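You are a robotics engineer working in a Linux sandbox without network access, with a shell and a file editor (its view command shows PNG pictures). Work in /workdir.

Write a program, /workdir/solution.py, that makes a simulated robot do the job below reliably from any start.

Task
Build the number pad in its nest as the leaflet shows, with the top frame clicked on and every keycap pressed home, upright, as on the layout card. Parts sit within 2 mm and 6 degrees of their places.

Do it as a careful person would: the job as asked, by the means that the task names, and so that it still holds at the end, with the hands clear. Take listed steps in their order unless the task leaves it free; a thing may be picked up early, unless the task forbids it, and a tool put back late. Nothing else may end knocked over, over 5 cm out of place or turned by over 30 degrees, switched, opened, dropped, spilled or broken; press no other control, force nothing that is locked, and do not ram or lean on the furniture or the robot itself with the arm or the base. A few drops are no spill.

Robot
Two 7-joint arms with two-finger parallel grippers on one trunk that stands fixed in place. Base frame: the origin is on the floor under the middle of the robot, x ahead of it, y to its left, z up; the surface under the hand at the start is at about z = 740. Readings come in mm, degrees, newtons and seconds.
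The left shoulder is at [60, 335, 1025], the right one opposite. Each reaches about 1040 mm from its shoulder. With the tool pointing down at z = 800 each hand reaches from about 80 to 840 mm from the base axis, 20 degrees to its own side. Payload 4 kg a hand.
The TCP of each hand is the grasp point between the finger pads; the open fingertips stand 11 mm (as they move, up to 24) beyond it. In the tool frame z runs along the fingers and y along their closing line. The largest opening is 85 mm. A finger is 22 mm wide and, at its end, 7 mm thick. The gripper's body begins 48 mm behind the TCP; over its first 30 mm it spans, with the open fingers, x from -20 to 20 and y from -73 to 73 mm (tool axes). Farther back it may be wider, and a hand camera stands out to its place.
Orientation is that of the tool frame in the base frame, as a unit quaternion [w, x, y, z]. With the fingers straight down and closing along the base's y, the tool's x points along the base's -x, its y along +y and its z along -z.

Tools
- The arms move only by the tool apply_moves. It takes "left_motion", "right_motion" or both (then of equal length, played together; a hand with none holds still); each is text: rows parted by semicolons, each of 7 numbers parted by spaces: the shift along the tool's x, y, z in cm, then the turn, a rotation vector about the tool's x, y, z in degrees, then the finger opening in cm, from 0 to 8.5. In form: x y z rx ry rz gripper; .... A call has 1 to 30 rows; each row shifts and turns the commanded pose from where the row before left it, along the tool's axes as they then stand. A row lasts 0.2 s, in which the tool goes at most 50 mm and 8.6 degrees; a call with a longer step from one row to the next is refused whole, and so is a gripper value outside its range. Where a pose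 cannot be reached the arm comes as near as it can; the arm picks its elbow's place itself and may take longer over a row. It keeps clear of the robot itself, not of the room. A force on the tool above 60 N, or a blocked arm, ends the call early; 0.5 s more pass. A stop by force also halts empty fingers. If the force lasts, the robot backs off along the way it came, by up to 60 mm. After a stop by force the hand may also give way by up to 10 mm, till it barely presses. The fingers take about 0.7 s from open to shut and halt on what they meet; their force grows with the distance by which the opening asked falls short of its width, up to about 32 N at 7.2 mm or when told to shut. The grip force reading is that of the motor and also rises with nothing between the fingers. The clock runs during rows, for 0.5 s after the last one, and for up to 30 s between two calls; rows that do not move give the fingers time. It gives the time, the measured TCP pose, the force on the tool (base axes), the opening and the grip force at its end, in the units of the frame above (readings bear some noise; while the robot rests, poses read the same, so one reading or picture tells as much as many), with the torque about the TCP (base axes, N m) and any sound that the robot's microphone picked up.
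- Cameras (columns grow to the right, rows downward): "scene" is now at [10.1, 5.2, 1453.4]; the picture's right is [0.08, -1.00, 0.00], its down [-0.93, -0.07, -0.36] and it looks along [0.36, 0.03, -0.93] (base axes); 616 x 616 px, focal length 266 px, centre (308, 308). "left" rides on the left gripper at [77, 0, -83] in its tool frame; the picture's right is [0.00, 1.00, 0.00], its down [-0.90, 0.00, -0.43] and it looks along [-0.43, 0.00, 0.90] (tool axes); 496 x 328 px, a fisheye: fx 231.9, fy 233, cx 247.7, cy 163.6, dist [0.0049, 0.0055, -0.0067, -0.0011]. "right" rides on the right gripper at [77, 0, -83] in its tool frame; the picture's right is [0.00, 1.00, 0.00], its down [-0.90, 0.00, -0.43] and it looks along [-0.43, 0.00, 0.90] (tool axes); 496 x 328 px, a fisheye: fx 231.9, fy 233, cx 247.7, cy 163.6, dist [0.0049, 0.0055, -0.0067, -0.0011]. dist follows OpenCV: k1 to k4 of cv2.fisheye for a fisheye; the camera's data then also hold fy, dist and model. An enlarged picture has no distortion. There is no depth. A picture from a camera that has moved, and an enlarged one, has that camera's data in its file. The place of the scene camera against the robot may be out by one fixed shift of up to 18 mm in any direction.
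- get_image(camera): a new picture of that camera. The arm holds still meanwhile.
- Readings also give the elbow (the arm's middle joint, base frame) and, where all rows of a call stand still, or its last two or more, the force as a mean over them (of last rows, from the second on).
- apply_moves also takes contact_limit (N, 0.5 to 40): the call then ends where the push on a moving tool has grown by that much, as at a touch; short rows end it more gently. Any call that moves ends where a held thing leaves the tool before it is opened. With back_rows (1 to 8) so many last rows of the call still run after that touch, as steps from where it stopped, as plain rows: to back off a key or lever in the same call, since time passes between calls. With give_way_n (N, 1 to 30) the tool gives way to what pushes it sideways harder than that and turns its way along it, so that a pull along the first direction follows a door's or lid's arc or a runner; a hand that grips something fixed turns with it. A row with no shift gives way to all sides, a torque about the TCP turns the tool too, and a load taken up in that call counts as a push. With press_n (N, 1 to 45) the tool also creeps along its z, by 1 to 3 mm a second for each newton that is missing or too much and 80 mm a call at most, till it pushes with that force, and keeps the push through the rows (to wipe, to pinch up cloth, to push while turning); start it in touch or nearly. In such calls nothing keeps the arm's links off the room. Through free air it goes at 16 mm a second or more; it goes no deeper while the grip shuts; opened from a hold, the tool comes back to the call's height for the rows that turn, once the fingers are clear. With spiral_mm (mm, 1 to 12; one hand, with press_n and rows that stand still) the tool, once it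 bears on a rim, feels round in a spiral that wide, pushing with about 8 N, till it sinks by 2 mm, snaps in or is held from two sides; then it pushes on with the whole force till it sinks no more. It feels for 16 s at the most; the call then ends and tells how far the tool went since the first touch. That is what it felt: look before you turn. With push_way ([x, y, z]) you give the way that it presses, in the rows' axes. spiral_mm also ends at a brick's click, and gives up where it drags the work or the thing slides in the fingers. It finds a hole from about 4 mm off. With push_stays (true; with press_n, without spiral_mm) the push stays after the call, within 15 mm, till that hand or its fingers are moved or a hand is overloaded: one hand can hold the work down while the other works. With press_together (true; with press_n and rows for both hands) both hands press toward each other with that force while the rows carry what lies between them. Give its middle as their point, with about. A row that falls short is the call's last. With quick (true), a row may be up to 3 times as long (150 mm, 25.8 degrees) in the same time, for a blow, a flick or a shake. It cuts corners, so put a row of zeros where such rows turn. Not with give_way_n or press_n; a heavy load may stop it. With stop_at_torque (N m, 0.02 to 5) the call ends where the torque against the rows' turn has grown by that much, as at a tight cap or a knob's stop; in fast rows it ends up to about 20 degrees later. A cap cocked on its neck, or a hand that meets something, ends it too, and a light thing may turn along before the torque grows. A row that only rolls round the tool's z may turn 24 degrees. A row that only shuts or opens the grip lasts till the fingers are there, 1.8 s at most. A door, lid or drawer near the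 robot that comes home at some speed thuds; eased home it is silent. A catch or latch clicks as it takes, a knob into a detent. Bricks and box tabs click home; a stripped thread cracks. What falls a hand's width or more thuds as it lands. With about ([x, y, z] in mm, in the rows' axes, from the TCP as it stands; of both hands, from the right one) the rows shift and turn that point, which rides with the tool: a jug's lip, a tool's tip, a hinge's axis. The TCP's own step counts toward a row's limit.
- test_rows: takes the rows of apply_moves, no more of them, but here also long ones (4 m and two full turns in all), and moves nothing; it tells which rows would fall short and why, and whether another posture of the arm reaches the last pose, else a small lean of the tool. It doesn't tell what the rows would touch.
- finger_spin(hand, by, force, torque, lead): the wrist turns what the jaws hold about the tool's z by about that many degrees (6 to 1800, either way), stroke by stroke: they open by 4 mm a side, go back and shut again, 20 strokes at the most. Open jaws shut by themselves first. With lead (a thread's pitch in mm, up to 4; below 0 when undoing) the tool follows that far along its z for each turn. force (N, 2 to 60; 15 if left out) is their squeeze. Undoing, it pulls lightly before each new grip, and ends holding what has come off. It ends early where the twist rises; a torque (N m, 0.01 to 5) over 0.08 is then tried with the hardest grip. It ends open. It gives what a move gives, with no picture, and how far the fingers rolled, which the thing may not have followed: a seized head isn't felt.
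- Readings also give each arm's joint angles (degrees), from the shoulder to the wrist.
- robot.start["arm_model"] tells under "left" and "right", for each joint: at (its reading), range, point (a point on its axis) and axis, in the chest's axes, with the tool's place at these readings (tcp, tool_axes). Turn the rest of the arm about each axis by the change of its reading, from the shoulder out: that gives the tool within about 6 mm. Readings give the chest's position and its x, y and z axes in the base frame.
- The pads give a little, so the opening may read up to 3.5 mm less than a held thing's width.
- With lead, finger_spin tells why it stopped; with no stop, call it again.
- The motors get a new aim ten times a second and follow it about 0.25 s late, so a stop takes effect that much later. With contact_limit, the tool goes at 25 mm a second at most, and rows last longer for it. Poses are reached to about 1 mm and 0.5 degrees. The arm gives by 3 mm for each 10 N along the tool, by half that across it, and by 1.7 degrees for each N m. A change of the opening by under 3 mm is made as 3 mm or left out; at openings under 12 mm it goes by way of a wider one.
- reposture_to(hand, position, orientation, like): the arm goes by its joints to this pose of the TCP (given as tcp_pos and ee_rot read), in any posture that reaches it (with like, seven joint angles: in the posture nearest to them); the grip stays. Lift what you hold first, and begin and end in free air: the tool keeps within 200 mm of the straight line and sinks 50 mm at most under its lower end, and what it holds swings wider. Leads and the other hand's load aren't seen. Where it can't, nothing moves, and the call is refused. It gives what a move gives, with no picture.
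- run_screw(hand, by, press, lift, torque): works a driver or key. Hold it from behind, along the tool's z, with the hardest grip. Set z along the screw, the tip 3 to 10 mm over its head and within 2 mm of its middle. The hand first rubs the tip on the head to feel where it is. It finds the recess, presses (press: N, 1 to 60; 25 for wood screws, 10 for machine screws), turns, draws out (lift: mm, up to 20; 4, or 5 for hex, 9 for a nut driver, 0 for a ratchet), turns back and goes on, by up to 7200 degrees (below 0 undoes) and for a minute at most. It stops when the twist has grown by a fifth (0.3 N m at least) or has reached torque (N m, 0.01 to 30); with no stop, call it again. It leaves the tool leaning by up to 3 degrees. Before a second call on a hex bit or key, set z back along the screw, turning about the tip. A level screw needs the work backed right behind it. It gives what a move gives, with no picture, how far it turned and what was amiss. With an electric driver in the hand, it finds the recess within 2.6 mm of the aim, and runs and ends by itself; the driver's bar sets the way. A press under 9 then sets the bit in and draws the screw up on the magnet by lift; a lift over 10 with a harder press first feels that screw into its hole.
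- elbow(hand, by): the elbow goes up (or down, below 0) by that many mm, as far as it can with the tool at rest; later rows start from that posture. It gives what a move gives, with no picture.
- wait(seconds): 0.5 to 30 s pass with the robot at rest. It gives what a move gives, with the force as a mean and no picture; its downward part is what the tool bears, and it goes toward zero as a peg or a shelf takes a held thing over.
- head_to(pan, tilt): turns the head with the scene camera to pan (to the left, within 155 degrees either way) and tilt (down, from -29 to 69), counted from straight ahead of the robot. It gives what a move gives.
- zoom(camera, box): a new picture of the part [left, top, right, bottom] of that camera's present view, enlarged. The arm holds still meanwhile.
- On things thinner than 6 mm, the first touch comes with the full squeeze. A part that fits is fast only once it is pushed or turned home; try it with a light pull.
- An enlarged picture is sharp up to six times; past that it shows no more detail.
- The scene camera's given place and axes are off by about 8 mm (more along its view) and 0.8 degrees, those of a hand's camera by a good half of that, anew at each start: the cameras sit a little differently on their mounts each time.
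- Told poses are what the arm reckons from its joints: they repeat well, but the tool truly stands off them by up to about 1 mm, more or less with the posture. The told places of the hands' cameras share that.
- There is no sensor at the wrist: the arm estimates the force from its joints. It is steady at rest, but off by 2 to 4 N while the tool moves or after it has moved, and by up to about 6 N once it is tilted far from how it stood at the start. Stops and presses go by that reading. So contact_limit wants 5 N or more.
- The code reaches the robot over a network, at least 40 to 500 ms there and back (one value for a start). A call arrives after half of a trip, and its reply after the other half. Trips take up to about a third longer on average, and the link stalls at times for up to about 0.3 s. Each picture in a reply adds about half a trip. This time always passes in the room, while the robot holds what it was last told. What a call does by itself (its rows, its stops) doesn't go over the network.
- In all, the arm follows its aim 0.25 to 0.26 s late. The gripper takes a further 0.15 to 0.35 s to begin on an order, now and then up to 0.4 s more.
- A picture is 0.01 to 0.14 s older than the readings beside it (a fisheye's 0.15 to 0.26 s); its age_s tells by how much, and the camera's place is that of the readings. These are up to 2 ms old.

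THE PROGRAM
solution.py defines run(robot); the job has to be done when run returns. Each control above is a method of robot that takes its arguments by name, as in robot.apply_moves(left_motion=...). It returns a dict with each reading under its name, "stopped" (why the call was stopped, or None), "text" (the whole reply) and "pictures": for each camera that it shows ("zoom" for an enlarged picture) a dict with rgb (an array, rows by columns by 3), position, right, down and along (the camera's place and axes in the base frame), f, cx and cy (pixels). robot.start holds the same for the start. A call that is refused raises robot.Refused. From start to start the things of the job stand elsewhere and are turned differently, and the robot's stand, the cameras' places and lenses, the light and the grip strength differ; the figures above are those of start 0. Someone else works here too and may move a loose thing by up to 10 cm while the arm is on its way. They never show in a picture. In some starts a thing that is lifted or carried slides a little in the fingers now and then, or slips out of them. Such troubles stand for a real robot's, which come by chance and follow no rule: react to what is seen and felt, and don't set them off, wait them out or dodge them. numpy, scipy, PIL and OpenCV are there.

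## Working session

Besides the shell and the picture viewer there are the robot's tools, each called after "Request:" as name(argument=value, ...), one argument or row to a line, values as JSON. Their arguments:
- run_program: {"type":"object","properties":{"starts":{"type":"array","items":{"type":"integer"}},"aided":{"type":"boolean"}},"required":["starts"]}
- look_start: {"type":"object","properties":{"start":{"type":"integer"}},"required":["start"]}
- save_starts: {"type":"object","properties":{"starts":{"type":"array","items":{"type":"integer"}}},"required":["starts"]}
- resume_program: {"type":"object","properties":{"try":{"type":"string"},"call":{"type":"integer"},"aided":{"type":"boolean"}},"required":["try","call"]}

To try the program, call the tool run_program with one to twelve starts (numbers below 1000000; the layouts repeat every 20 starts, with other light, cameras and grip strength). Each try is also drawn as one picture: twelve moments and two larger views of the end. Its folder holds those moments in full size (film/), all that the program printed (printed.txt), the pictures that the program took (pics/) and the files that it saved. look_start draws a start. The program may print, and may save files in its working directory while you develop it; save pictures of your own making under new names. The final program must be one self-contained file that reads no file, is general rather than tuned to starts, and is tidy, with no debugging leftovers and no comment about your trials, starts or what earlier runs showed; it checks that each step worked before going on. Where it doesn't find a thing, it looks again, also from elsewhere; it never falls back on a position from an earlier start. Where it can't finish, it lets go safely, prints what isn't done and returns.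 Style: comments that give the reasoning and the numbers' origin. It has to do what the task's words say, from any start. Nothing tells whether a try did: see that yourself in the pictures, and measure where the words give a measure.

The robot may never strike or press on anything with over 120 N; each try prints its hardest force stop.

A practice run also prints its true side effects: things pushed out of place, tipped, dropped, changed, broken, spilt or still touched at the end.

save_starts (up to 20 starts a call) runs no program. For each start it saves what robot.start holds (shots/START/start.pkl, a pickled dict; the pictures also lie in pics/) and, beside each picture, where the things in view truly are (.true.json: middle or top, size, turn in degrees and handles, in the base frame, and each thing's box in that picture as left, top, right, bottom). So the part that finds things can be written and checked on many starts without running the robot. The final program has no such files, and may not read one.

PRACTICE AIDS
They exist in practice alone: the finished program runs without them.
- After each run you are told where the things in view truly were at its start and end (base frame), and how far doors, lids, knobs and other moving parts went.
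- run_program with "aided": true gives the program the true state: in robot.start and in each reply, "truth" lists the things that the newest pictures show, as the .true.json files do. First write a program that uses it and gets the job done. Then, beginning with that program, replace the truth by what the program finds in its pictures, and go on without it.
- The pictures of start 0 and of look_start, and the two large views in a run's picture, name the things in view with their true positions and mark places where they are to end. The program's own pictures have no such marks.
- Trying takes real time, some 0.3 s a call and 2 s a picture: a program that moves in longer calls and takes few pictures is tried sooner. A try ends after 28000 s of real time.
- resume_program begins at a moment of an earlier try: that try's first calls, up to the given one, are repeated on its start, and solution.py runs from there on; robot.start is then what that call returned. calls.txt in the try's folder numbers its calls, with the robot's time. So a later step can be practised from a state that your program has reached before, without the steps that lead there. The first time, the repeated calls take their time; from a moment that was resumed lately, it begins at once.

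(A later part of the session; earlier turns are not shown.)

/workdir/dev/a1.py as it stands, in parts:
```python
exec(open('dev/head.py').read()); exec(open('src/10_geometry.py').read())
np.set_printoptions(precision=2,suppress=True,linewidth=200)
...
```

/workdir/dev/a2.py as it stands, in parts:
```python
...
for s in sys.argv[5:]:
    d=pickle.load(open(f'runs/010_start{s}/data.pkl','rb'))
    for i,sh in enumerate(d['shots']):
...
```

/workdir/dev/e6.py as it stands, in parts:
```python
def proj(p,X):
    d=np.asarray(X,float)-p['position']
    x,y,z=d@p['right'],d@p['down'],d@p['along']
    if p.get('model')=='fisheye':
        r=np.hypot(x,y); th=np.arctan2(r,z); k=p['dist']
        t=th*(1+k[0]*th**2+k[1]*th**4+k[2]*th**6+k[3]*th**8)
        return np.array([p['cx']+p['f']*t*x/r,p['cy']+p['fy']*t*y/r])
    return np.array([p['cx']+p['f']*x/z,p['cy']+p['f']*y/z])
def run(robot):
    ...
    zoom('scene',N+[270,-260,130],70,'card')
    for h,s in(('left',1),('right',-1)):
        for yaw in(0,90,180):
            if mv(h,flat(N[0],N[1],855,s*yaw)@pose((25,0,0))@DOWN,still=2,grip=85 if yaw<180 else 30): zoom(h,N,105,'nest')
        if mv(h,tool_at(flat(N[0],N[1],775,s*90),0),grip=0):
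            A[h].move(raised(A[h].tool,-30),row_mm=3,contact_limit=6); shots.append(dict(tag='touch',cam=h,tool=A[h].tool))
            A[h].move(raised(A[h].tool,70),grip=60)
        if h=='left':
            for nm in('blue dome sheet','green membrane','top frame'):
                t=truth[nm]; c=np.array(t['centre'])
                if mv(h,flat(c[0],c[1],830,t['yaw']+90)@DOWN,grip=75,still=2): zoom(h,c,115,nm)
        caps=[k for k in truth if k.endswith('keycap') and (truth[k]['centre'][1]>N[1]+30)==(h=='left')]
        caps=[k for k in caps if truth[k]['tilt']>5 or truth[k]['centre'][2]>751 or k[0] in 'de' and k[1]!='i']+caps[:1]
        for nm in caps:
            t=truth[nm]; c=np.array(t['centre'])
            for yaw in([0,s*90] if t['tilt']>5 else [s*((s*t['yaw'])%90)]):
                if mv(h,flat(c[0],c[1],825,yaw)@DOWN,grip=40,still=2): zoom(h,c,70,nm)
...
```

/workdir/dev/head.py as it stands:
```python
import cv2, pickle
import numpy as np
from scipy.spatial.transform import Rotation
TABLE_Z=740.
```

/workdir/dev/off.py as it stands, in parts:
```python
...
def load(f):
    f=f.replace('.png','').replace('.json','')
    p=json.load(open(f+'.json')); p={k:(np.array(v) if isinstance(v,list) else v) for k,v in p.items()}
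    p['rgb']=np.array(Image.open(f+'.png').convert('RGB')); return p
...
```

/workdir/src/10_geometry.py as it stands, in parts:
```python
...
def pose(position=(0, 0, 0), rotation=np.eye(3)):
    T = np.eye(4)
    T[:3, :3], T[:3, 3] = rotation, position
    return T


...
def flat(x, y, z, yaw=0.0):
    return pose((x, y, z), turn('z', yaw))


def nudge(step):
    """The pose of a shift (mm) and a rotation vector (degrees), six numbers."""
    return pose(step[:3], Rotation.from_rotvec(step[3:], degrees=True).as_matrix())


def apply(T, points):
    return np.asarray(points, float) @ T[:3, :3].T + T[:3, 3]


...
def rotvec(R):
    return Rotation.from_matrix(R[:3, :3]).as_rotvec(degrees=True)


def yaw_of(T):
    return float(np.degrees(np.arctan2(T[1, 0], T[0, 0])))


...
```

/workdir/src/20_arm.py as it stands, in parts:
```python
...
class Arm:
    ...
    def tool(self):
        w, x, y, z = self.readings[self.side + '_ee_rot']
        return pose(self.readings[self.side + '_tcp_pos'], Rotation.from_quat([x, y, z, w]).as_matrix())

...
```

View /workdir/pics/a.png

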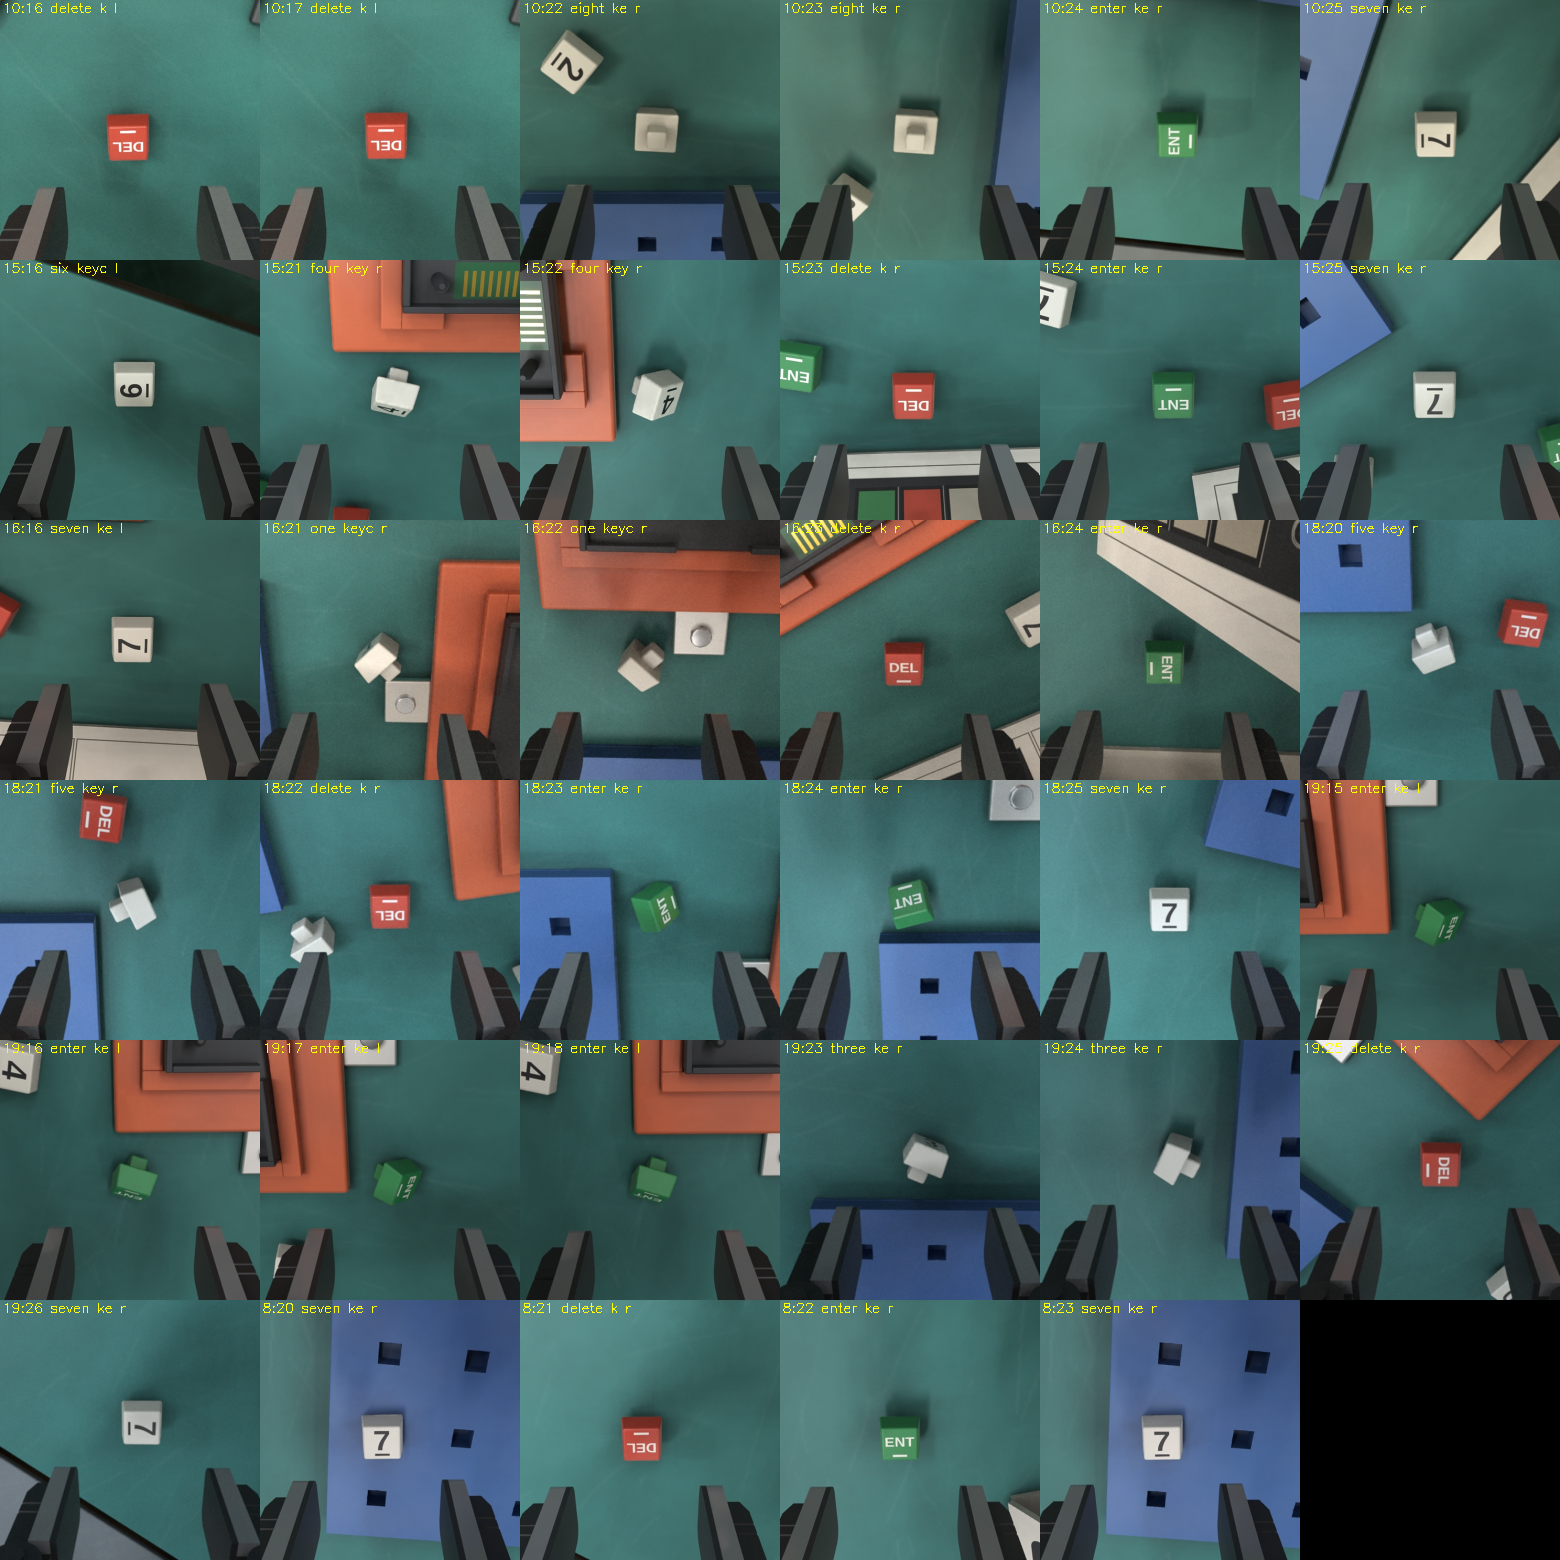

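View /workdir/pics/b.png

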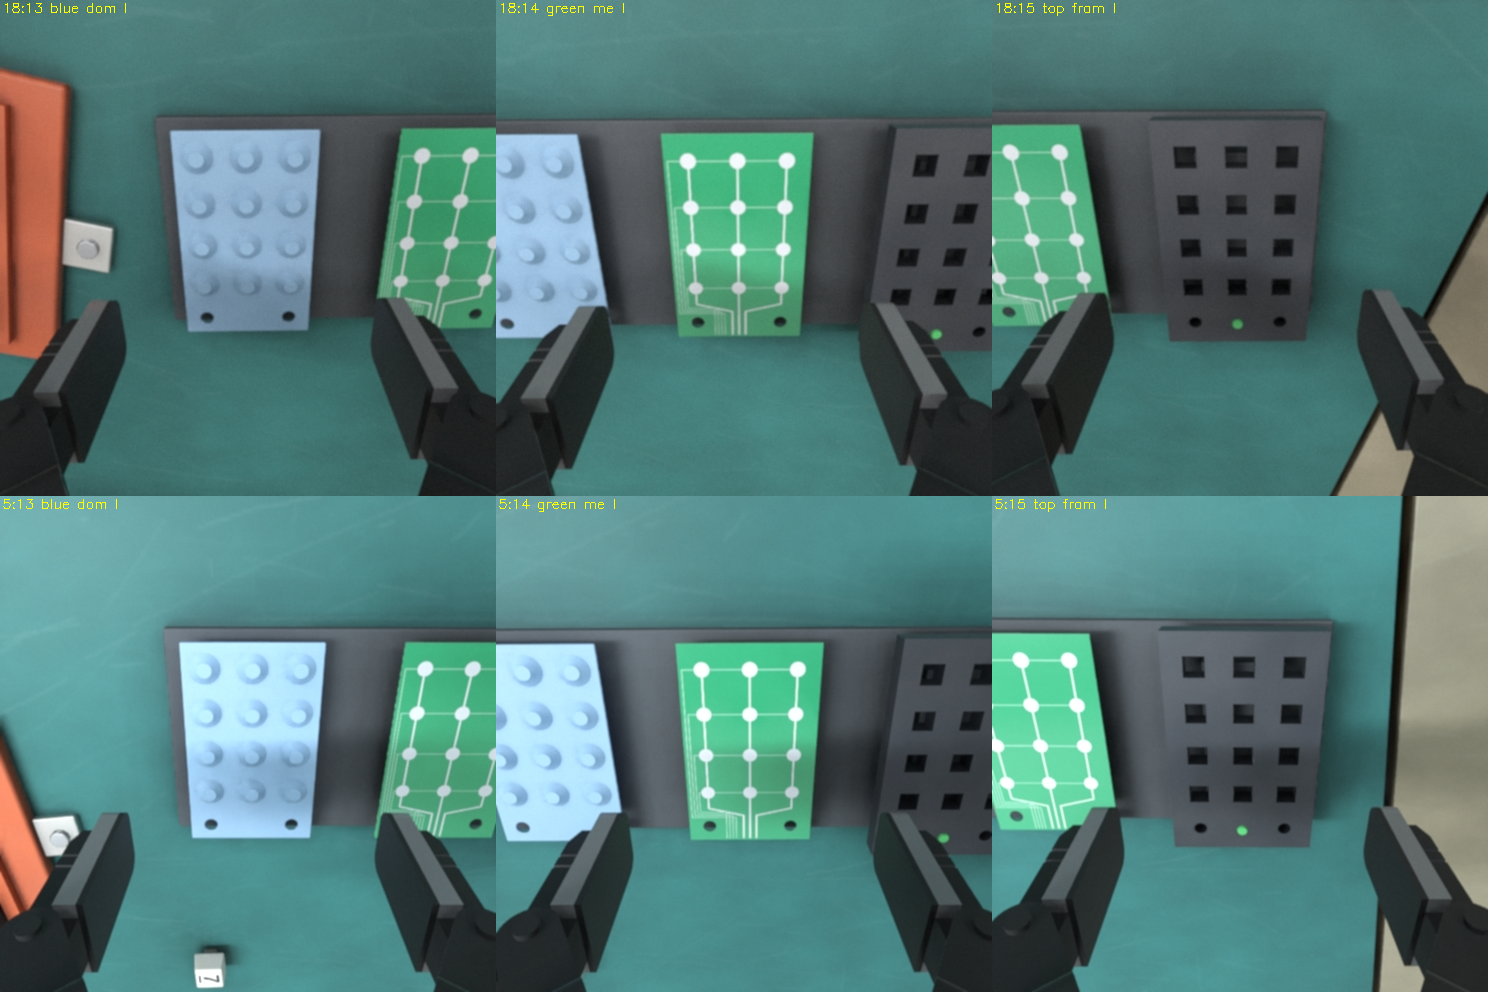

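```bash
cd /workdir
cat > src/30_vision.py <<'EOF'


# -------------------------------------------------------------------- vision
# Everything is found the same way: the edges of a small model are projected into a
# picture, slid over it for the best match, then fitted to a fraction of a pixel.

# Each edge is looked for in the tint that is higher on its inner side. Only steps in a
# tint count, never its level, so brightness and colour cast hardly matter.
TINTS = {
    'light': lambda r, g, b: (r + g + b) / 3,
    'dark': lambda r, g, b: -(r + g + b) / 3,
    'white': lambda r, g, b: np.minimum(r, np.minimum(g, b)),
    'red': lambda r, g, b: r - np.maximum(g, b),
    'green': lambda r, g, b: g - np.maximum(r, b),
    'blue': lambda r, g, b: b,
    'not red': lambda r, g, b: np.maximum(g, b) - r,
}
FAINTEST_EDGE = 2.0      # grey levels a pixel; the cameras' grain stays under this


def sample(image, pixels):
    pixels = pixels.astype(np.float32)
    return cv2.remap(image, pixels[..., 0], pixels[..., 1], cv2.INTER_LINEAR, borderMode=cv2.BORDER_CONSTANT)


class Picture:
    """An undistorted picture with its camera, and a mask of what isn't hidden in it."""

    def __init__(self, data, correction=np.eye(4)):
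        self.rgb = data['rgb'].astype(np.float32)
        self.camera = correction @ pose(data['position'], np.array([data['right'], data['down'], data['along']]).T)
        self.f, self.centre = data['f'], np.array([data['cx'], data['cy']]) - 0.5
        self.clear = np.pad(np.ones(np.array(self.rgb.shape[:2]) - 8, np.uint8), 4)
        self.tints = {}

    def project(self, points):
        p = (points - self.camera[:3, 3]) @ self.camera[:3, :3]
        return self.centre + self.f * p[..., :2] / np.maximum(p[..., 2:], 1.0)

    def onto(self, pixels, z):
        """Where the rays through these pixels meet the level z."""
        xy = (np.asarray(pixels, float) - self.centre) / self.f
        rays = np.concatenate([xy, np.ones_like(xy[..., :1])], -1) @ self.camera[:3, :3].T
        return self.camera[:3, 3] + rays * (z - self.camera[2, 3]) / rays[..., 2:]

    def scale(self, point):
        """Pixels a millimetre at that point."""
        return self.f / np.linalg.norm(point - self.camera[:3, 3])

    def tint(self, name):
        if name not in self.tints:
            self.tints[name] = TINTS[name](*cv2.split(cv2.GaussianBlur(self.rgb, (0, 0), 0.9)))
        return self.tints[name]

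    def hide(self, corners):
        """Mask the convex thing with these corners."""
        cv2.fillConvexPoly(self.clear, cv2.convexHull(self.project(corners).astype(np.int32)), 0)

    def grid(self, T, half, step):
        """Pixels of a square grid on the xy plane of T: rows along its x, columns along its y."""
        ticks = np.arange(-half, half + step / 2, step)
        x, y = np.meshgrid(ticks, ticks, indexing='ij')
        return self.project(apply(T, np.stack([x, y, 0 * x], -1)))


def rectangle(length, width, z, x=0.0, y=0.0):
    """Corners, clockwise as seen from above."""
    return np.array([(x + a * length / 2, y + b * width / 2, z) for a, b in ((1, 1), (1, -1), (-1, -1), (-1, 1))])


def block(length, width, bottom, top, x=0.0, y=0.0):
    return np.vstack([rectangle(length, width, bottom, x, y), rectangle(length, width, top, x, y)])


def disc(diameter, z, x, y):
    angles = np.radians(np.arange(0, -360, -30))
    return np.c_[x + diameter / 2 * np.cos(angles), y + diameter / 2 * np.sin(angles), np.full(12, z)]


def round_about(ring, spacing):
    """Evenly spaced points on a closed polygon, and its direction at each."""
    sides = np.roll(ring, -1, 0) - ring
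    lengths = np.linalg.norm(sides, axis=1)
    ends = np.cumsum(lengths)
    count = max(4, round(ends[-1] / spacing))
    way = (np.arange(count) + 0.5) * ends[-1] / count
    side = np.searchsorted(ends, way)
    directions = sides[side] / lengths[side, None]
    return ring[side] + directions * (way - ends[side] + lengths[side])[:, None], directions


class Shape:
    """Convex solids, seen by their outlines, and flat marks on top; each has its tint."""

    def __init__(self, spacing, solids=(), marks=()):
        self.spacing, self.solids = spacing, solids
        self.marks = [(tint, *np.hstack([round_about(ring, spacing / 2) for ring in rings])) for tint, rings in marks]

    def edges(self, picture, T):
        """A list of (tint, points, their pixels, outward normals in the picture)."""
        found, outlines = list(self.marks), []
        for tint, corners in self.solids:
            pixels = picture.project(apply(T, corners)).astype(np.float32)
            hull = cv2.convexHull(pixels, returnPoints=False)[:, 0]
            outlines.append((tint, corners[hull], pixels[hull]))
        for tint, ring, _ in outlines:
            points, directions = round_about(ring, self.spacing)
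            pixels = picture.project(apply(T, points))
            keep = np.ones(len(points), bool)
            for other_tint, other_ring, hull in outlines:
                if other_tint == tint and other_ring is not ring:
                    # Solids of one tint merge: no edge shows where they overlap.
                    sides, offsets = np.roll(hull, -1, 0) - hull, pixels[:, None] - hull
                    keep &= (sides[:, 0] * offsets[..., 1] < sides[:, 1] * offsets[..., 0]).any(1)
            found.append((tint, points[keep], directions[keep]))
        edges = []
        for tint, points, directions in found:
            if len(points):
                pixels = picture.project(apply(T, points))
                along = picture.project(apply(T, points + 0.1 * directions)) - pixels
                edges.append((tint, points, pixels, along[:, ::-1] * [1, -1] / np.linalg.norm(along, axis=1)[:, None]))
        return edges


def search(picture, shape, poses, reach, step):
    """Slide each pose up to `reach` along x and y; returns (score 0..1, pose), best first.

    The work is done on a level plan of the picture, where sliding is a shift of an array.
    """
    centre = poses[0][:3, 3]
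    edges = [shape.edges(picture, T) for T in poses]
    plans = [[(tint, picture.onto(pixels, centre[2]), picture.onto(pixels + normals[:, ::-1] * [-1, 1], centre[2]))
              for tint, _, pixels, normals in e] for e in edges]
    shifts = round(reach / step)
    cells = shifts + 2 + int(max(np.abs(p - centre).max() for e in plans for _, p, _ in e) / step)
    grid = picture.grid(pose(centre), cells * step, step)
    blur = 0.6 * step * picture.scale(centre)
    clear = cv2.erode(sample(picture.clear, grid), np.ones((3, 3)))
    slopes, responses, results = {}, {}, []

    def response(tint, sector):
        """How much each cell looks like an edge that faces this one of 16 ways."""
        if tint not in slopes:
            plan = sample(cv2.GaussianBlur(picture.tint(tint), (0, 0), blur), grid)
            dx, dy = np.gradient(plan)
            # Strong edges count no more than fair ones, and edges askew count little.
            slopes[tint] = np.arctan2(-dy, -dx), clear * np.tanh(np.hypot(dx, dy) / (2.5 * FAINTEST_EDGE)) ** 2
        if (tint, sector) not in responses:
            way, strength = slopes[tint]
            responses[tint, sector] = (strength * np.maximum(np.cos(way - sector * np.pi / 8), 0) ** 6).astype(np.float32)
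        return responses[tint, sector]

    for T, plan_edges in zip(poses, plans):
        total, count = np.zeros((2 * shifts + 1,) * 2, np.float32), 0
        for tint, points, ahead in plan_edges:
            along = ahead - points
            sectors = np.round(np.arctan2(along[:, 0], -along[:, 1]) * 8 / np.pi).astype(int) % 16
            corners = np.round((points - centre)[:, :2] / step).astype(int) + cells - shifts
            for sector, (i, j) in zip(sectors, corners):
                total += response(tint, sector)[i:i + len(total), j:j + len(total)]
            count += len(points)
        best = np.array(np.unravel_index(total.argmax(), total.shape))
        results.append((total.max() / count, pose((*(best - shifts) * step, 0)) @ T))
    return sorted(results, key=lambda result: -result[0])


def match_edges(picture, shape, T, reach):
    """Model points that have an edge within `reach` mm, with that edge's pixel and normal;
    and the number of points that were in sight."""
    span = int(reach * picture.scale(T[:3, 3])) + 2
    offsets = np.arange(-span, span + 1)
    matches, in_sight = [], 0
    for tint, points, pixels, normals in shape.edges(picture, T):
        lines = pixels[:, None] + offsets[:, None] * normals[:, None]
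        profile = sample(picture.tint(tint), lines)
        fall = (profile[:, :-2] - profile[:, 2:]) / 2
        before, peak, after = fall[:, :-2], fall[:, 1:-1], fall[:, 2:]
        # Of several edges the strongest wins, with a lean toward the nearest.
        merit = peak * (peak >= before) * (peak > after) / (1 + (offsets[2:-2] / span) ** 2)
        row, k = np.arange(len(points)), merit.argmax(1)
        before, peak, after = before[row, k], peak[row, k], after[row, k]
        offset = offsets[2:-2][k] + (after - before) / np.maximum(2 * (2 * peak - before - after), 1e-3)
        seen = sample(picture.clear, lines).all(1)
        good = seen & (merit[row, k] > FAINTEST_EDGE)
        matches.append(np.c_[points, pixels + offset[:, None] * normals, normals][good])
        in_sight += seen.sum()
    return np.vstack(matches), in_sight


def fit(picture, shape, T, doubt, reaches=(2.0, 1.0, 0.6), prior=None):
    """Fit the pose to the picture's edges; returns it and the share of edges in sight that agree.

    `doubt` tells how far it may lie from `prior`: mm along and degrees about the base's x, y, z.
    """
    prior = T if prior is None else prior
    doubt, x = np.array(doubt, float) + 1e-6, np.r_[(T - prior)[:3, 3], rotvec(T[:3, :3] @ prior[:3, :3].T)]
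    scale = picture.scale(T[:3, 3])

    def moved(x):
        return pose(prior[:3, 3] + x[:3], nudge(x)[:3, :3] @ prior[:3, :3])

    def misses(x):
        return ((picture.project(apply(moved(x), matches[:, :3])) - matches[:, 3:5]) * matches[:, 5:]).sum(1) / scale

    for reach in reaches:
        matches, in_sight = match_edges(picture, shape, moved(x), reach)
        if len(matches) < 12:
            return moved(x), 0.0
        for _ in range(4):
            miss = misses(x)
            J = np.array([(misses(x + d) - miss) / 0.01 for d in 0.01 * np.eye(6)]).T
            # Stray edges fade out. Neighbouring points share their errors, so all of them
            # together count as some 25 readings good to a pixel's quarter.
            weights = 25 / len(miss) * (4 * scale) ** 2 / (1 + (miss / (reach / 3)) ** 2) ** 2
            x = x - np.linalg.solve(J.T * weights @ J + np.diag(doubt ** -2), J.T * weights @ miss + x / doubt ** 2)
    return moved(x), float(np.sum(np.abs(misses(x)) < 0.2 + 0.6 / scale) / in_sight)
EOF
cat > dev/o.py <<'EOF'
import glob,sys,time,json
from PIL import Image
for _f in ['dev/head.py']+sorted(glob.glob('src/*.py')): exec(open(_f).read())
np.set_printoptions(precision=2,suppress=True,linewidth=200)
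S10=(10,15,16,18,19,8,5,1)
def data(s): return pickle.load(open(f'runs/010_start{s}/data.pkl','rb'))
def overlay(p,items,crop=None,size=None):
    k=3; im=cv2.resize(p.rgb.astype(np.uint8),None,fx=k,fy=k,interpolation=cv2.INTER_CUBIC)
    im[cv2.resize(p.clear,None,fx=k,fy=k)==0]//=2
    for shape,T in items:
        for tint,pts,px,n in shape.edges(p,T):
            for q,nn in zip(px,n):
                a=(q+.5)*k-.5; cv2.circle(im,tuple(np.round(a).astype(int).tolist()),2,(255,255,0),-1); cv2.line(im,tuple(np.round(a).astype(int).tolist()),tuple(np.round(a+nn*6).astype(int).tolist()),(255,0,255),1)
    if crop is not None:
        c=((p.project(crop[0])+.5)*k).astype(int); h=int(crop[1]*p.scale(crop[0])*k); im=cv2.getRectSubPix(im,(2*h,2*h),tuple(map(float,c)))
    return im if size is None else cv2.resize(im,(size,size),interpolation=cv2.INTER_AREA)
def sheet(ims,cols,out='pics/a.png'):
    ims=list(ims)
    while len(ims)%cols: ims.append(ims[0]*0)
    Image.fromarray(np.vstack([np.hstack(ims[i:i+cols]) for i in range(0,len(ims),cols)]).astype(np.uint8)).save(out)
def six(T): return np.r_[T[:3,3],rotvec(T)]
EOF
cat > dev/a3.py <<'EOF'
exec(open('dev/o.py').read())
d=data(18); print(d['start']['arm_model']['left']['range']); print([ (sh['pic']['f'],sh['pic']['cx'],sh['pic']['cy']) for sh in d['shots'][8:11]])
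for s in range(20):
    t={x['name']:x for x in json.load(open(glob.glob(f'shots/{s}/pics/*scene*.true.json')[0]))} if 0 else None
PL=Shape(4,[('red',block(140,120,0,8))])
ims=[]
for s in S10:
    d=data(s)
    for sh in d['shots']:
        if sh['tag']=='nest':
            p=Picture(sh['pic']); c=sh['truth']['bottom case']['centre']
            t0=time.time(); sc,T=search(p,PL,[flat(c[0],c[1],740,a) for a in(-3,0,3)],12,1.5)[0]
            T,q=fit(p,PL,T,[10,10,10,3,3,3],(4,2,1,.6))
            print(s,sh['cam'],'%.2f %.2f'%(sc,q),six(T)-[c[0],c[1],740,0,0,0],'%.2f'%(time.time()-t0))
            if s==18: ims.append(overlay(p,[(PL,T)],size=500))
sheet(ims,3)
EOF
python3 dev/a3.py
```

```text
[[-175.0, 175.0], [-126.0, 126.0], [-175.0, 175.0], [2.0, 145.0], [-175.0, 175.0], [-117.0, 117.0], [-175.0, 175.0]]
[(1288.6, 74.8, 686.4), (435.6, 252.5, 355.1), (435.4, 249.8, 354.9)]
10 left 0.75 1.00 [-0.59 -1.91  3.97 -0.5  -0.24  0.38] 0.02
10 left 0.90 1.00 [ 1.64 -2.33  4.21  0.04 -0.57  0.28] 0.02
10 left 0.83 0.86 [ 2.09  0.07  4.35  0.11 -0.15  0.25] 0.02
10 right 0.74 1.00 [-0.7   2.43  1.65  0.23  0.05 -0.03] 0.02
10 right 0.94 1.00 [ 2.56  0.85  1.49  0.17 -0.24  0.03] 0.02
10 right 0.85 0.85 [ 0.52 -2.81  1.26 -0.19 -0.28 -0.04] 0.03
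15 left 0.98 1.00 [-3.42  0.09 -3.48  0.02 -0.14 -0.03] 0.02
15 left 0.97 1.00 [ 0.32 -3.12 -3.67  0.1  -0.06 -0.03] 0.02
15 left 0.90 0.95 [ 3.53  0.87 -3.72  0.14  0.04 -0.02] 0.02
15 right 0.94 1.00 [-1.32  1.24  3.99 -0.02 -0.67 -0.21] 0.01
15 right 0.98 1.00 [ 1.65  1.78  3.69 -0.44  0.08 -0.21] 0.02
15 right 0.92 0.95 [ 1.95 -0.9   3.89  0.23  0.56 -0.19] 0.02
16 left 0.97 1.00 [-5.81  1.51 -1.47 -0.21 -0.17 -0.09] 0.02
16 left 0.97 1.00 [-1.81 -6.11 -1.26  0.09 -0.1  -0.06] 0.02
16 left 0.93 0.95 [ 5.59 -1.86 -1.24  0.07  0.2  -0.07] 0.02
16 right 0.93 1.00 [ 7.49 -2.38 -6.04  0.18 -0.61 -0.85] 0.01
16 right 0.89 1.00 [-2.69 -7.84 -5.69 -0.67 -0.12 -0.81] 0.01
16 right 0.92 1.00 [-8.    2.14 -5.89 -0.29  0.8  -0.86] 0.01
18 left 0.95 0.99 [-0.17 -2.58 -3.53 -0.28 -0.19  0.55] 0.01
18 left 0.95 1.00 [ 2.5  -0.   -3.66  0.18 -0.33  0.46] 0.01
18 left 0.97 0.97 [-0.19  2.76 -3.95  0.34  0.19  0.44] 0.02
18 right 0.84 0.99 [ 0.09 -0.34 -7.02 -0.16 -0.11  0.22] 0.01
18 right 0.91 0.99 [-0.87  0.55 -7.08  0.04  0.37  0.27] 0.02
18 right 0.85 1.00 [-0.63  1.58 -7.05  0.39  0.19  0.26] 0.02
19 left 0.91 1.00 [ 6.41  1.18 -5.27 -0.15 -0.44  0.21] 0.02
19 left 0.94 1.00 [-0.91  4.98 -5.37  0.15 -0.23  0.16] 0.02
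19 left 0.82 0.90 [-4.63 -1.56 -5.47  0.06  0.15  0.17] 0.02
19 right 0.75 1.00 [-2.36  5.21 -6.71  0.96 -0.23 -0.03] 0.02
19 right 0.89 1.00 [ 5.44  2.24 -7.45 -0.29 -0.85 -0.04] 0.02
19 right 0.66 0.89 [ 1.92 -5.67 -7.15 -0.64  0.35 -0.04] 0.02
8 left 0.96 0.99 [ 1.87 -5.61 -2.8  -0.12 -0.19 -0.27] 0.02
8 left 0.88 0.98 [ 4.62  0.2  -3.2   0.09  0.05 -0.33] 0.01
8 left 0.91 1.00 [-1.84  3.65 -3.29 -0.11  0.17 -0.37] 0.01
8 right 0.95 1.00 [ 5.57 -3.7  -4.62  0.04 -0.1   0.62] 0.02
8 right 0.93 1.00 [-4.19 -4.01 -5.01 -0.14 -0.04  0.71] 0.02
8 right 0.95 1.00 [-4.75  5.14 -5.36 -0.11  0.07  0.69] 0.02
5 left 0.92 1.00 [ 5.8   1.93 -5.4  -0.03 -0.47 -0.13] 0.02
5 left 0.95 1.00 [-0.48  5.51 -5.47  0.44 -0.3  -0.19] 0.02
5 left 0.90 0.99 [-4.5  -0.94 -5.62  0.32  0.3  -0.19] 0.02
5 right 0.53 0.54 [ 8.88  6.73  7.23 -2.6   7.97 -2.4 ] 0.02
5 right 0.50 0.50 [ 3.41  2.29  0.39 -0.39 -0.04  0.03] 0.02
5 right 0.52 0.60 [ -9.18 -11.54  -5.44   0.02   0.16   0.12] 0.01
1 left 0.93 1.00 [-6.5   0.87  6.47 -0.05  0.11 -0.48] 0.02
1 left 0.69 1.00 [-1.04 -6.79  6.53 -0.33 -0.02 -0.52] 0.02
1 left 0.89 1.00 [ 6.86 -2.06  6.77  0.03 -0.29 -0.51] 0.02
1 right 0.99 1.00 [-2.26  0.98  3.56  0.34 -0.21  0.41] 0.02
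1 right 0.97 1.00 [-0.44  2.38  3.81 -0.05 -0.22  0.55] 0.02
1 right 0.99 1.00 [ 1.7   0.87  3.24 -0.19  0.09  0.55] 0.01
```

```bash
cd /workdir && cat >> dev/o.py <<'EOF'
from scipy.optimize import least_squares, minimize
PL=Shape(4,[('red',block(140,120,0,8))])
def solve_cam(views,table):
    corners=rectangle(140,120,8)
    def miss(x):
        N=flat(*(views[0][1][:2,3]+x[6:8]),table,yaw_of(views[0][1])+x[8])
        return np.r_[np.ravel([apply(tool@nudge(x[:6])@np.linalg.inv(tool)@seen,corners)-apply(N,corners) for tool,seen in views])/0.7, x[:6]/[5,5,5,.5,.5,.5]]
    r=least_squares(miss,np.zeros(9)); x=r.x
    return nudge(x[:6]),flat(*(views[0][1][:2,3]+x[6:8]),table,yaw_of(views[0][1])+x[8]),x,r.fun[:-6]*.7
def calib(d):
    out={}
    for h in('left','right'):
        views=[]
        for sh in d['shots']:
            if sh['tag']=='nest' and sh['cam']==h:
                p=Picture(sh['pic']); c=sh['truth']['bottom case']['centre']
                best=[]
                for dz in(-8,0,8):
                    sc,T=search(p,PL,[flat(c[0],c[1],740+dz,a) for a in(-3,0,3)],20,1.5)[0]; best.append((sc,T))
                T=max(best,key=lambda b:b[0])[1]
                T,q=fit(p,PL,T,[10,10,10,3,3,3],(5,2,1,.6)); views.append((sh['tool'],T))
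        out[h]=solve_cam(views,740)
    return out
def pic(sh,cal):
    if sh['cam']=='scene': return Picture(sh['pic'])
    return Picture(sh['pic'],sh['tool']@cal[sh['cam']][0]@np.linalg.inv(sh['tool']))
def cost(p,shape,T,reach=.8):
    m,n=match_edges(p,shape,T,reach); sc=p.scale(T[:3,3])
    e=((p.project(apply(T,m[:,:3]))-m[:,3:5])*m[:,5:]).sum(1)/sc
    return (np.sum(e**2/(e**2+.3**2))+(n-len(m)))/max(n,1)
EOF
cat > dev/a4.py <<'EOF'
exec(open('dev/o.py').read())
acc={z:[] for z in(14,15,21.5)}; views=[]
for s in S10:
    d=data(s); cal=calib(d)
    for h in cal:
        c=d['shots'][-1].get('truth',d['shots'][-2].get('truth'))['bottom case']['centre']
        print(s,h,cal[h][2][:6],six(cal[h][1])[[0,1,5]]-[c[0],c[1],0],'rms %.2f'%np.sqrt(np.mean(cal[h][3]**2)))
    for sh in d['shots']:
        if sh['tag']=='nest':
            p=pic(sh,cal); T,q=fit(p,PL,cal[sh['cam']][1],[2,2,2,1,1,1]); views.append((p,T))
            for z in acc: acc[z].append(sample(p.rgb,p.grid(T@pose((0,0,z)),62,.16)))
ims=[]
for z in(15,21.5):
    im=np.mean(acc[z],0)[::-1,::-1]; im=(255*(im/255)**.55).astype(np.uint8).copy()
    for t in range(-60,61,10):
        i=int(round((62-t)/.16)); im[i,::6]=(255,255,0); im[::6,i]=(255,255,0); cv2.putText(im,str(t),(0,i),0,.4,(255,255,255)); cv2.putText(im,str(t),(i,10),0,.4,(255,255,255))
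    ims.append(im)
sheet(ims,2)
def case(x): return Shape(3,[('not red',block(36,x[1],x[3],x[2],x[0]/2-18)),('not red',block(36,x[1],x[3],x[2],-x[0]/2+18))])
r=minimize(lambda x:np.mean([cost(p,case(x),T) for p,T in views[::2]]),[100,63,21.5,14],method='Nelder-Mead',options=dict(initial_simplex=np.array([100,63,21.5,14])+np.vstack([np.zeros(4),np.eye(4)]),xatol=.03,fatol=1e-3)); print(r.x,r.fun)
off=[]
for p,T in views:
    T2,q=fit(p,case(r.x),T,[2,2,0,0,0,2]); off.append(np.r_[six(np.linalg.inv(T)@T2)[[0,1,5]],q])
print(np.array(off).reshape(8,6,4).mean(1)); print(np.array(off).reshape(8,6,4).std(1).mean(0))
EOF
python3 dev/a4.py
```

```text
10 left [-1.48  0.31  4.26 -0.34  0.07  0.  ] [ 0.7  -0.92  0.3 ] rms 0.21
10 right [-0.37 -2.24  1.41  0.19 -0.18 -0.01] [-0.1 -0.1 -0. ] rms 0.14
15 left [-3.65  0.26 -3.58 -0.05  0.07 -0.  ] [ 0.02  0.45 -0.02] rms 0.09
15 right [-2.6  -1.3   4.09 -0.09  0.5  -0.  ] [ 0.37  0.14 -0.2 ] rms 0.14
16 left [-6.02 -1.91 -1.26 -0.11  0.13 -0.01] [-1.1  -0.22 -0.06] rms 0.10
16 right [ 6.38  2.62 -5.64  0.15  0.63  0.01] [-1.27 -0.12 -0.85] rms 0.14
18 left [-0.39  2.05 -3.66 -0.3   0.18  0.01] [-0.18  0.06  0.48] rms 0.07
18 right [ 0.11  0.31 -6.98 -0.27  0.08  0.  ] [-0.17  0.68  0.25] rms 0.15
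19 left [ 4.96 -1.76 -5.26 -0.13  0.22  0.01] [ 0.76 -0.26  0.17] rms 0.19
19 right [-2.68 -3.89 -7.    0.73  0.21 -0.01] [-0.15 -0.17 -0.02] rms 0.24
8 left [ 1.3   4.66 -3.01  0.03  0.18  0.03] [ 0.02 -1.14 -0.36] rms 0.19
8 right [ 4.69  4.57 -4.93  0.06  0.17  0.02] [0.35 0.82 0.66] rms 0.20
5 left [ 4.32 -1.74 -5.37 -0.2   0.37 -0.01] [ 0.7   0.45 -0.16] rms 0.13
5 right [-1.65 -6.51 10.46  0.04  0.46 -0.03] [0.15 0.76 0.02] rms 0.26
1 left [-6.11 -1.4   6.44 -0.01 -0.24 -0.  ] [ 0.23 -0.46 -0.5 ] rms 0.16
1 right [-2.09  0.46  3.56  0.23  0.12 -0.02] [-0.34  0.79  0.52] rms 0.20
[100.15  63.    21.8   13.62] 0.5442204139735382
[[ 0.21 -0.06  0.03  0.57]
 [ 0.16 -0.11 -0.01  0.62]
 [ 0.24 -0.26  0.01  0.63]
 [ 0.19 -0.03  0.01  0.62]
 [ 0.09  0.02 -0.03  0.63]
 [ 0.07 -0.13  0.02  0.61]
 [ 0.26 -0.02 -0.1   0.55]
 [ 0.13 -0.03 -0.02  0.63]]
[0.16 0.15 0.06 0.07]
```

View /workdir/pics/a.png

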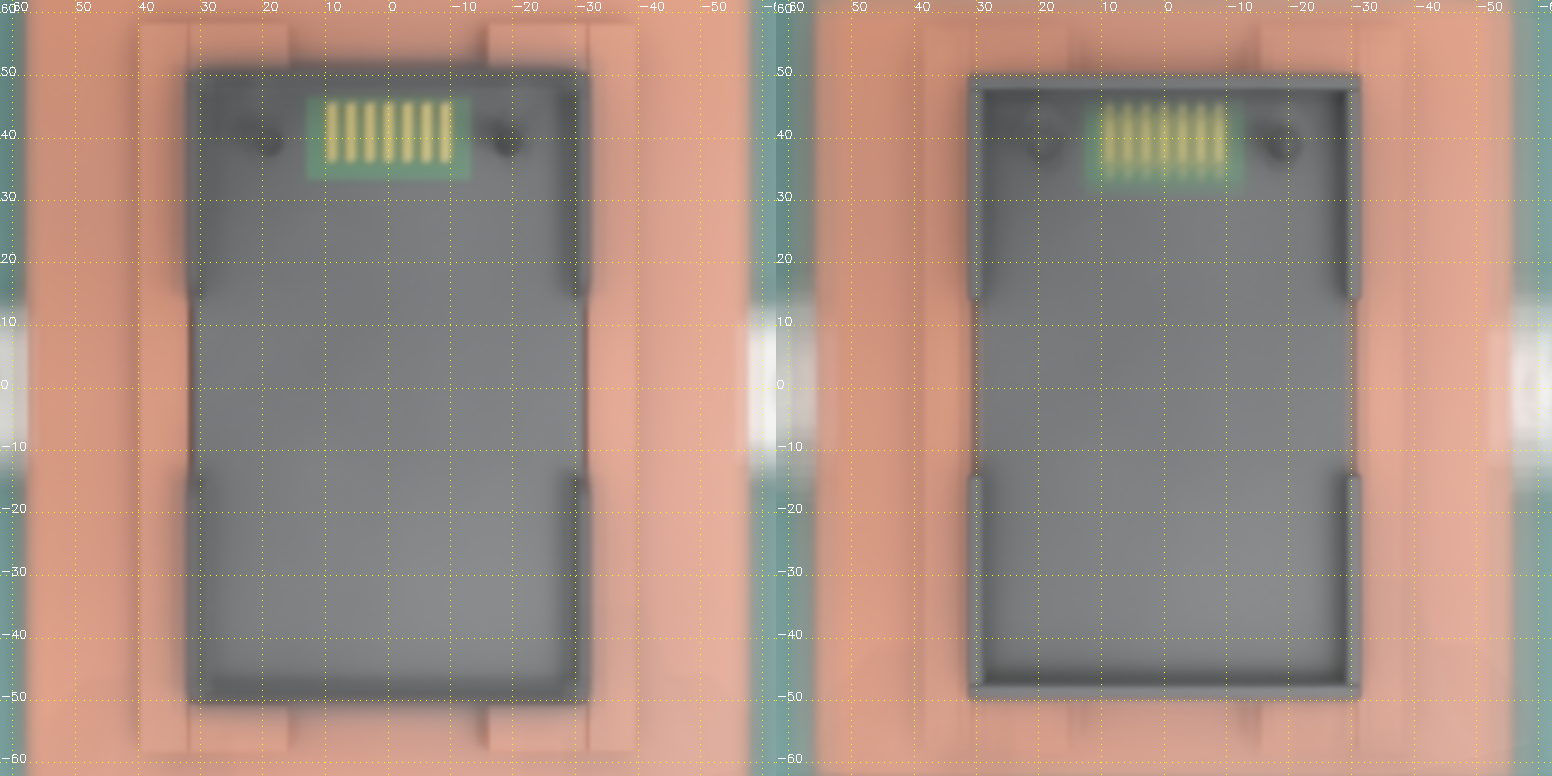

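```bash
cd /workdir && cat > dev/a5.py <<'EOF'
exec(open('dev/o.py').read())
rows=[21,2,-17,-36]
def mem(x): return Shape(3,[('green',block(x[0],x[1],0,1))],[('white',[disc(x[5],1,x[2]-i*x[3],j*x[4]) for i in range(4) for j in(-1,0,1)])])
def dom(x): return Shape(3,[('blue',block(x[0],x[1],0,x[2]))],[('dark',[disc(x[5],x[2],x[3],j*x[4]) for j in(-1,1)])])
def fra(x): return Shape(3,[],[('dark',[rectangle(x[3],x[3],9,x[0]-i*x[1],j*x[2]) for i in range(4) for j in(-1,0,1)]+[disc(x[6],9,x[4],j*x[5]) for j in(-1,1)]),('green',[disc(x[8],9,x[7],0)])])
M={'green membrane':(mem,[94,57,21,19,19,6.5],1),'blue dome sheet':(dom,[94,57,1,40,19,6],1),'top frame':(fra,[21,19,19,8,40,19,5,41,4.5],9)}
D={s:data(s) for s in S10}; C={s:calib(D[s]) for s in S10}; pickle.dump(C,open('dev/cal10.pkl','wb')); ims=[]
for nm,(f,x,top) in M.items():
    views=[]
    for s in S10:
        for sh in D[s]['shots']:
            if sh['tag']==nm:
                p=pic(sh,C[s]); t=sh['truth'][nm]; T0=flat(*t['centre'][:2],757,t['yaw']+90)
                sc,T=search(p,f(x),[T0@flat(0,0,0,a) for a in(-2,0,2)],6,1)[0]
                views.append([p,T,T0,sc])
    for it in range(2):
        for v in views: v[1],q=fit(v[0],f(x),v[1],[2,2,1,.3,.3,2]); v.append(q)
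        r=minimize(lambda x:np.mean([cost(v[0],f(x),v[1]) for v in views]),x,method='Nelder-Mead',options=dict(initial_simplex=np.array(x)+np.vstack([np.zeros(len(x)),.4*np.eye(len(x))]),xatol=.03,fatol=1e-3)); x=r.x
    print(nm,x,r.fun)
    for v in views: print('   ',six(np.linalg.inv(v[2])@v[1]),np.array(v[3:]))
    im=np.mean([sample(v[0].rgb,v[0].grid(v[1]@pose((0,0,top)),55,.2)) for v in views],0)[::-1,::-1]; im=(255*(im/255)**.7).astype(np.uint8).copy()
    for t in range(-50,51,10):
        i=int(round((55-t)/.2)); im[i,::6]=(255,255,0); im[::6,i]=(255,255,0); cv2.putText(im,str(t),(0,i),0,.4,(255,255,255)); cv2.putText(im,str(t),(i,10),0,.4,(255,255,255))
    ims.append(im[:,40:-40])
sheet(ims,3)
EOF
python3 dev/a5.py
```

```text
green membrane [94.31 57.07 20.87 18.96 18.98  6.32] 0.10194503490578535
    [-0.1  -0.49  1.19 -0.12 -0.32  0.12] [0.86 0.91 0.92]
    [-0.57  0.01  1.34  0.   -0.17 -0.14] [0.86 0.92 0.92]
    [-0.32 -1.01  1.47 -0.11 -0.11 -0.45] [0.88 0.92 0.92]
    [-0.33 -0.09  1.28  0.02  0.08  0.12] [0.81 0.92 0.92]
    [-0.16 -0.48  1.61 -0.02 -0.19 -0.02] [0.73 0.92 0.92]
    [-1.09 -1.23  1.67 -0.1  -0.13 -0.87] [0.8  0.92 0.92]
    [ 0.48  0.39  1.39  0.11  0.06 -0.15] [0.84 0.92 0.92]
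    [-0.2  -0.74  1.4  -0.03 -0.08 -0.59] [0.83 0.92 0.92]
blue dome sheet [93.97 57.02  1.01 39.08 19.09  6.07] 0.02487124731713576
    [ 0.55 -0.89  0.79 -0.11 -0.23  0.17] [0.95 0.88 1.  ]
    [-0.28 -0.05  0.49 -0.   -0.02 -0.15] [0.95 0.91 1.  ]
    [-0.07 -0.83  0.81 -0.09 -0.03 -0.43] [0.96 0.9  1.  ]
    [0.35 0.51 0.47 0.1  0.17 0.18] [0.92 0.87 0.99]
    [ 1.35 -0.29  1.01 -0.08 -0.02  0.04] [0.84 0.89 1.  ]
    [-0.15 -1.29  0.77 -0.09 -0.01 -0.88] [0.94 0.88 1.  ]
    [ 1.1  -0.11  0.75  0.12  0.19 -0.12] [0.91 0.86 0.99]
    [ 0.02  0.18  0.48 -0.   -0.01 -0.6 ] [0.95 0.87 1.  ]
top frame [21.04 18.99 18.98  8.21 39.52 18.97  5.68 40.77  4.84] 0.05888632680387812
    [ 0.89 -0.57  1.65 -0.03 -0.1   0.15] [0.82 0.96 0.99]
    [-0.35 -0.2   1.75 -0.05  0.06 -0.15] [0.78 0.97 1.  ]
    [-1.19 -0.87  1.76 -0.06  0.1  -0.47] [0.79 0.96 1.  ]
    [-0.9   0.5   0.95  0.03  0.12  0.16] [0.77 0.97 1.  ]
    [ 0.15 -1.53  1.67 -0.03 -0.02 -0.9 ] [0.79 0.98 1.  ]
    [ 0.03 -0.15  1.22  0.13  0.15 -0.18] [0.76 0.97 1.  ]
    [-0.93 -0.09  1.58  0.01  0.12 -0.58] [0.78 0.97 1.  ]
```

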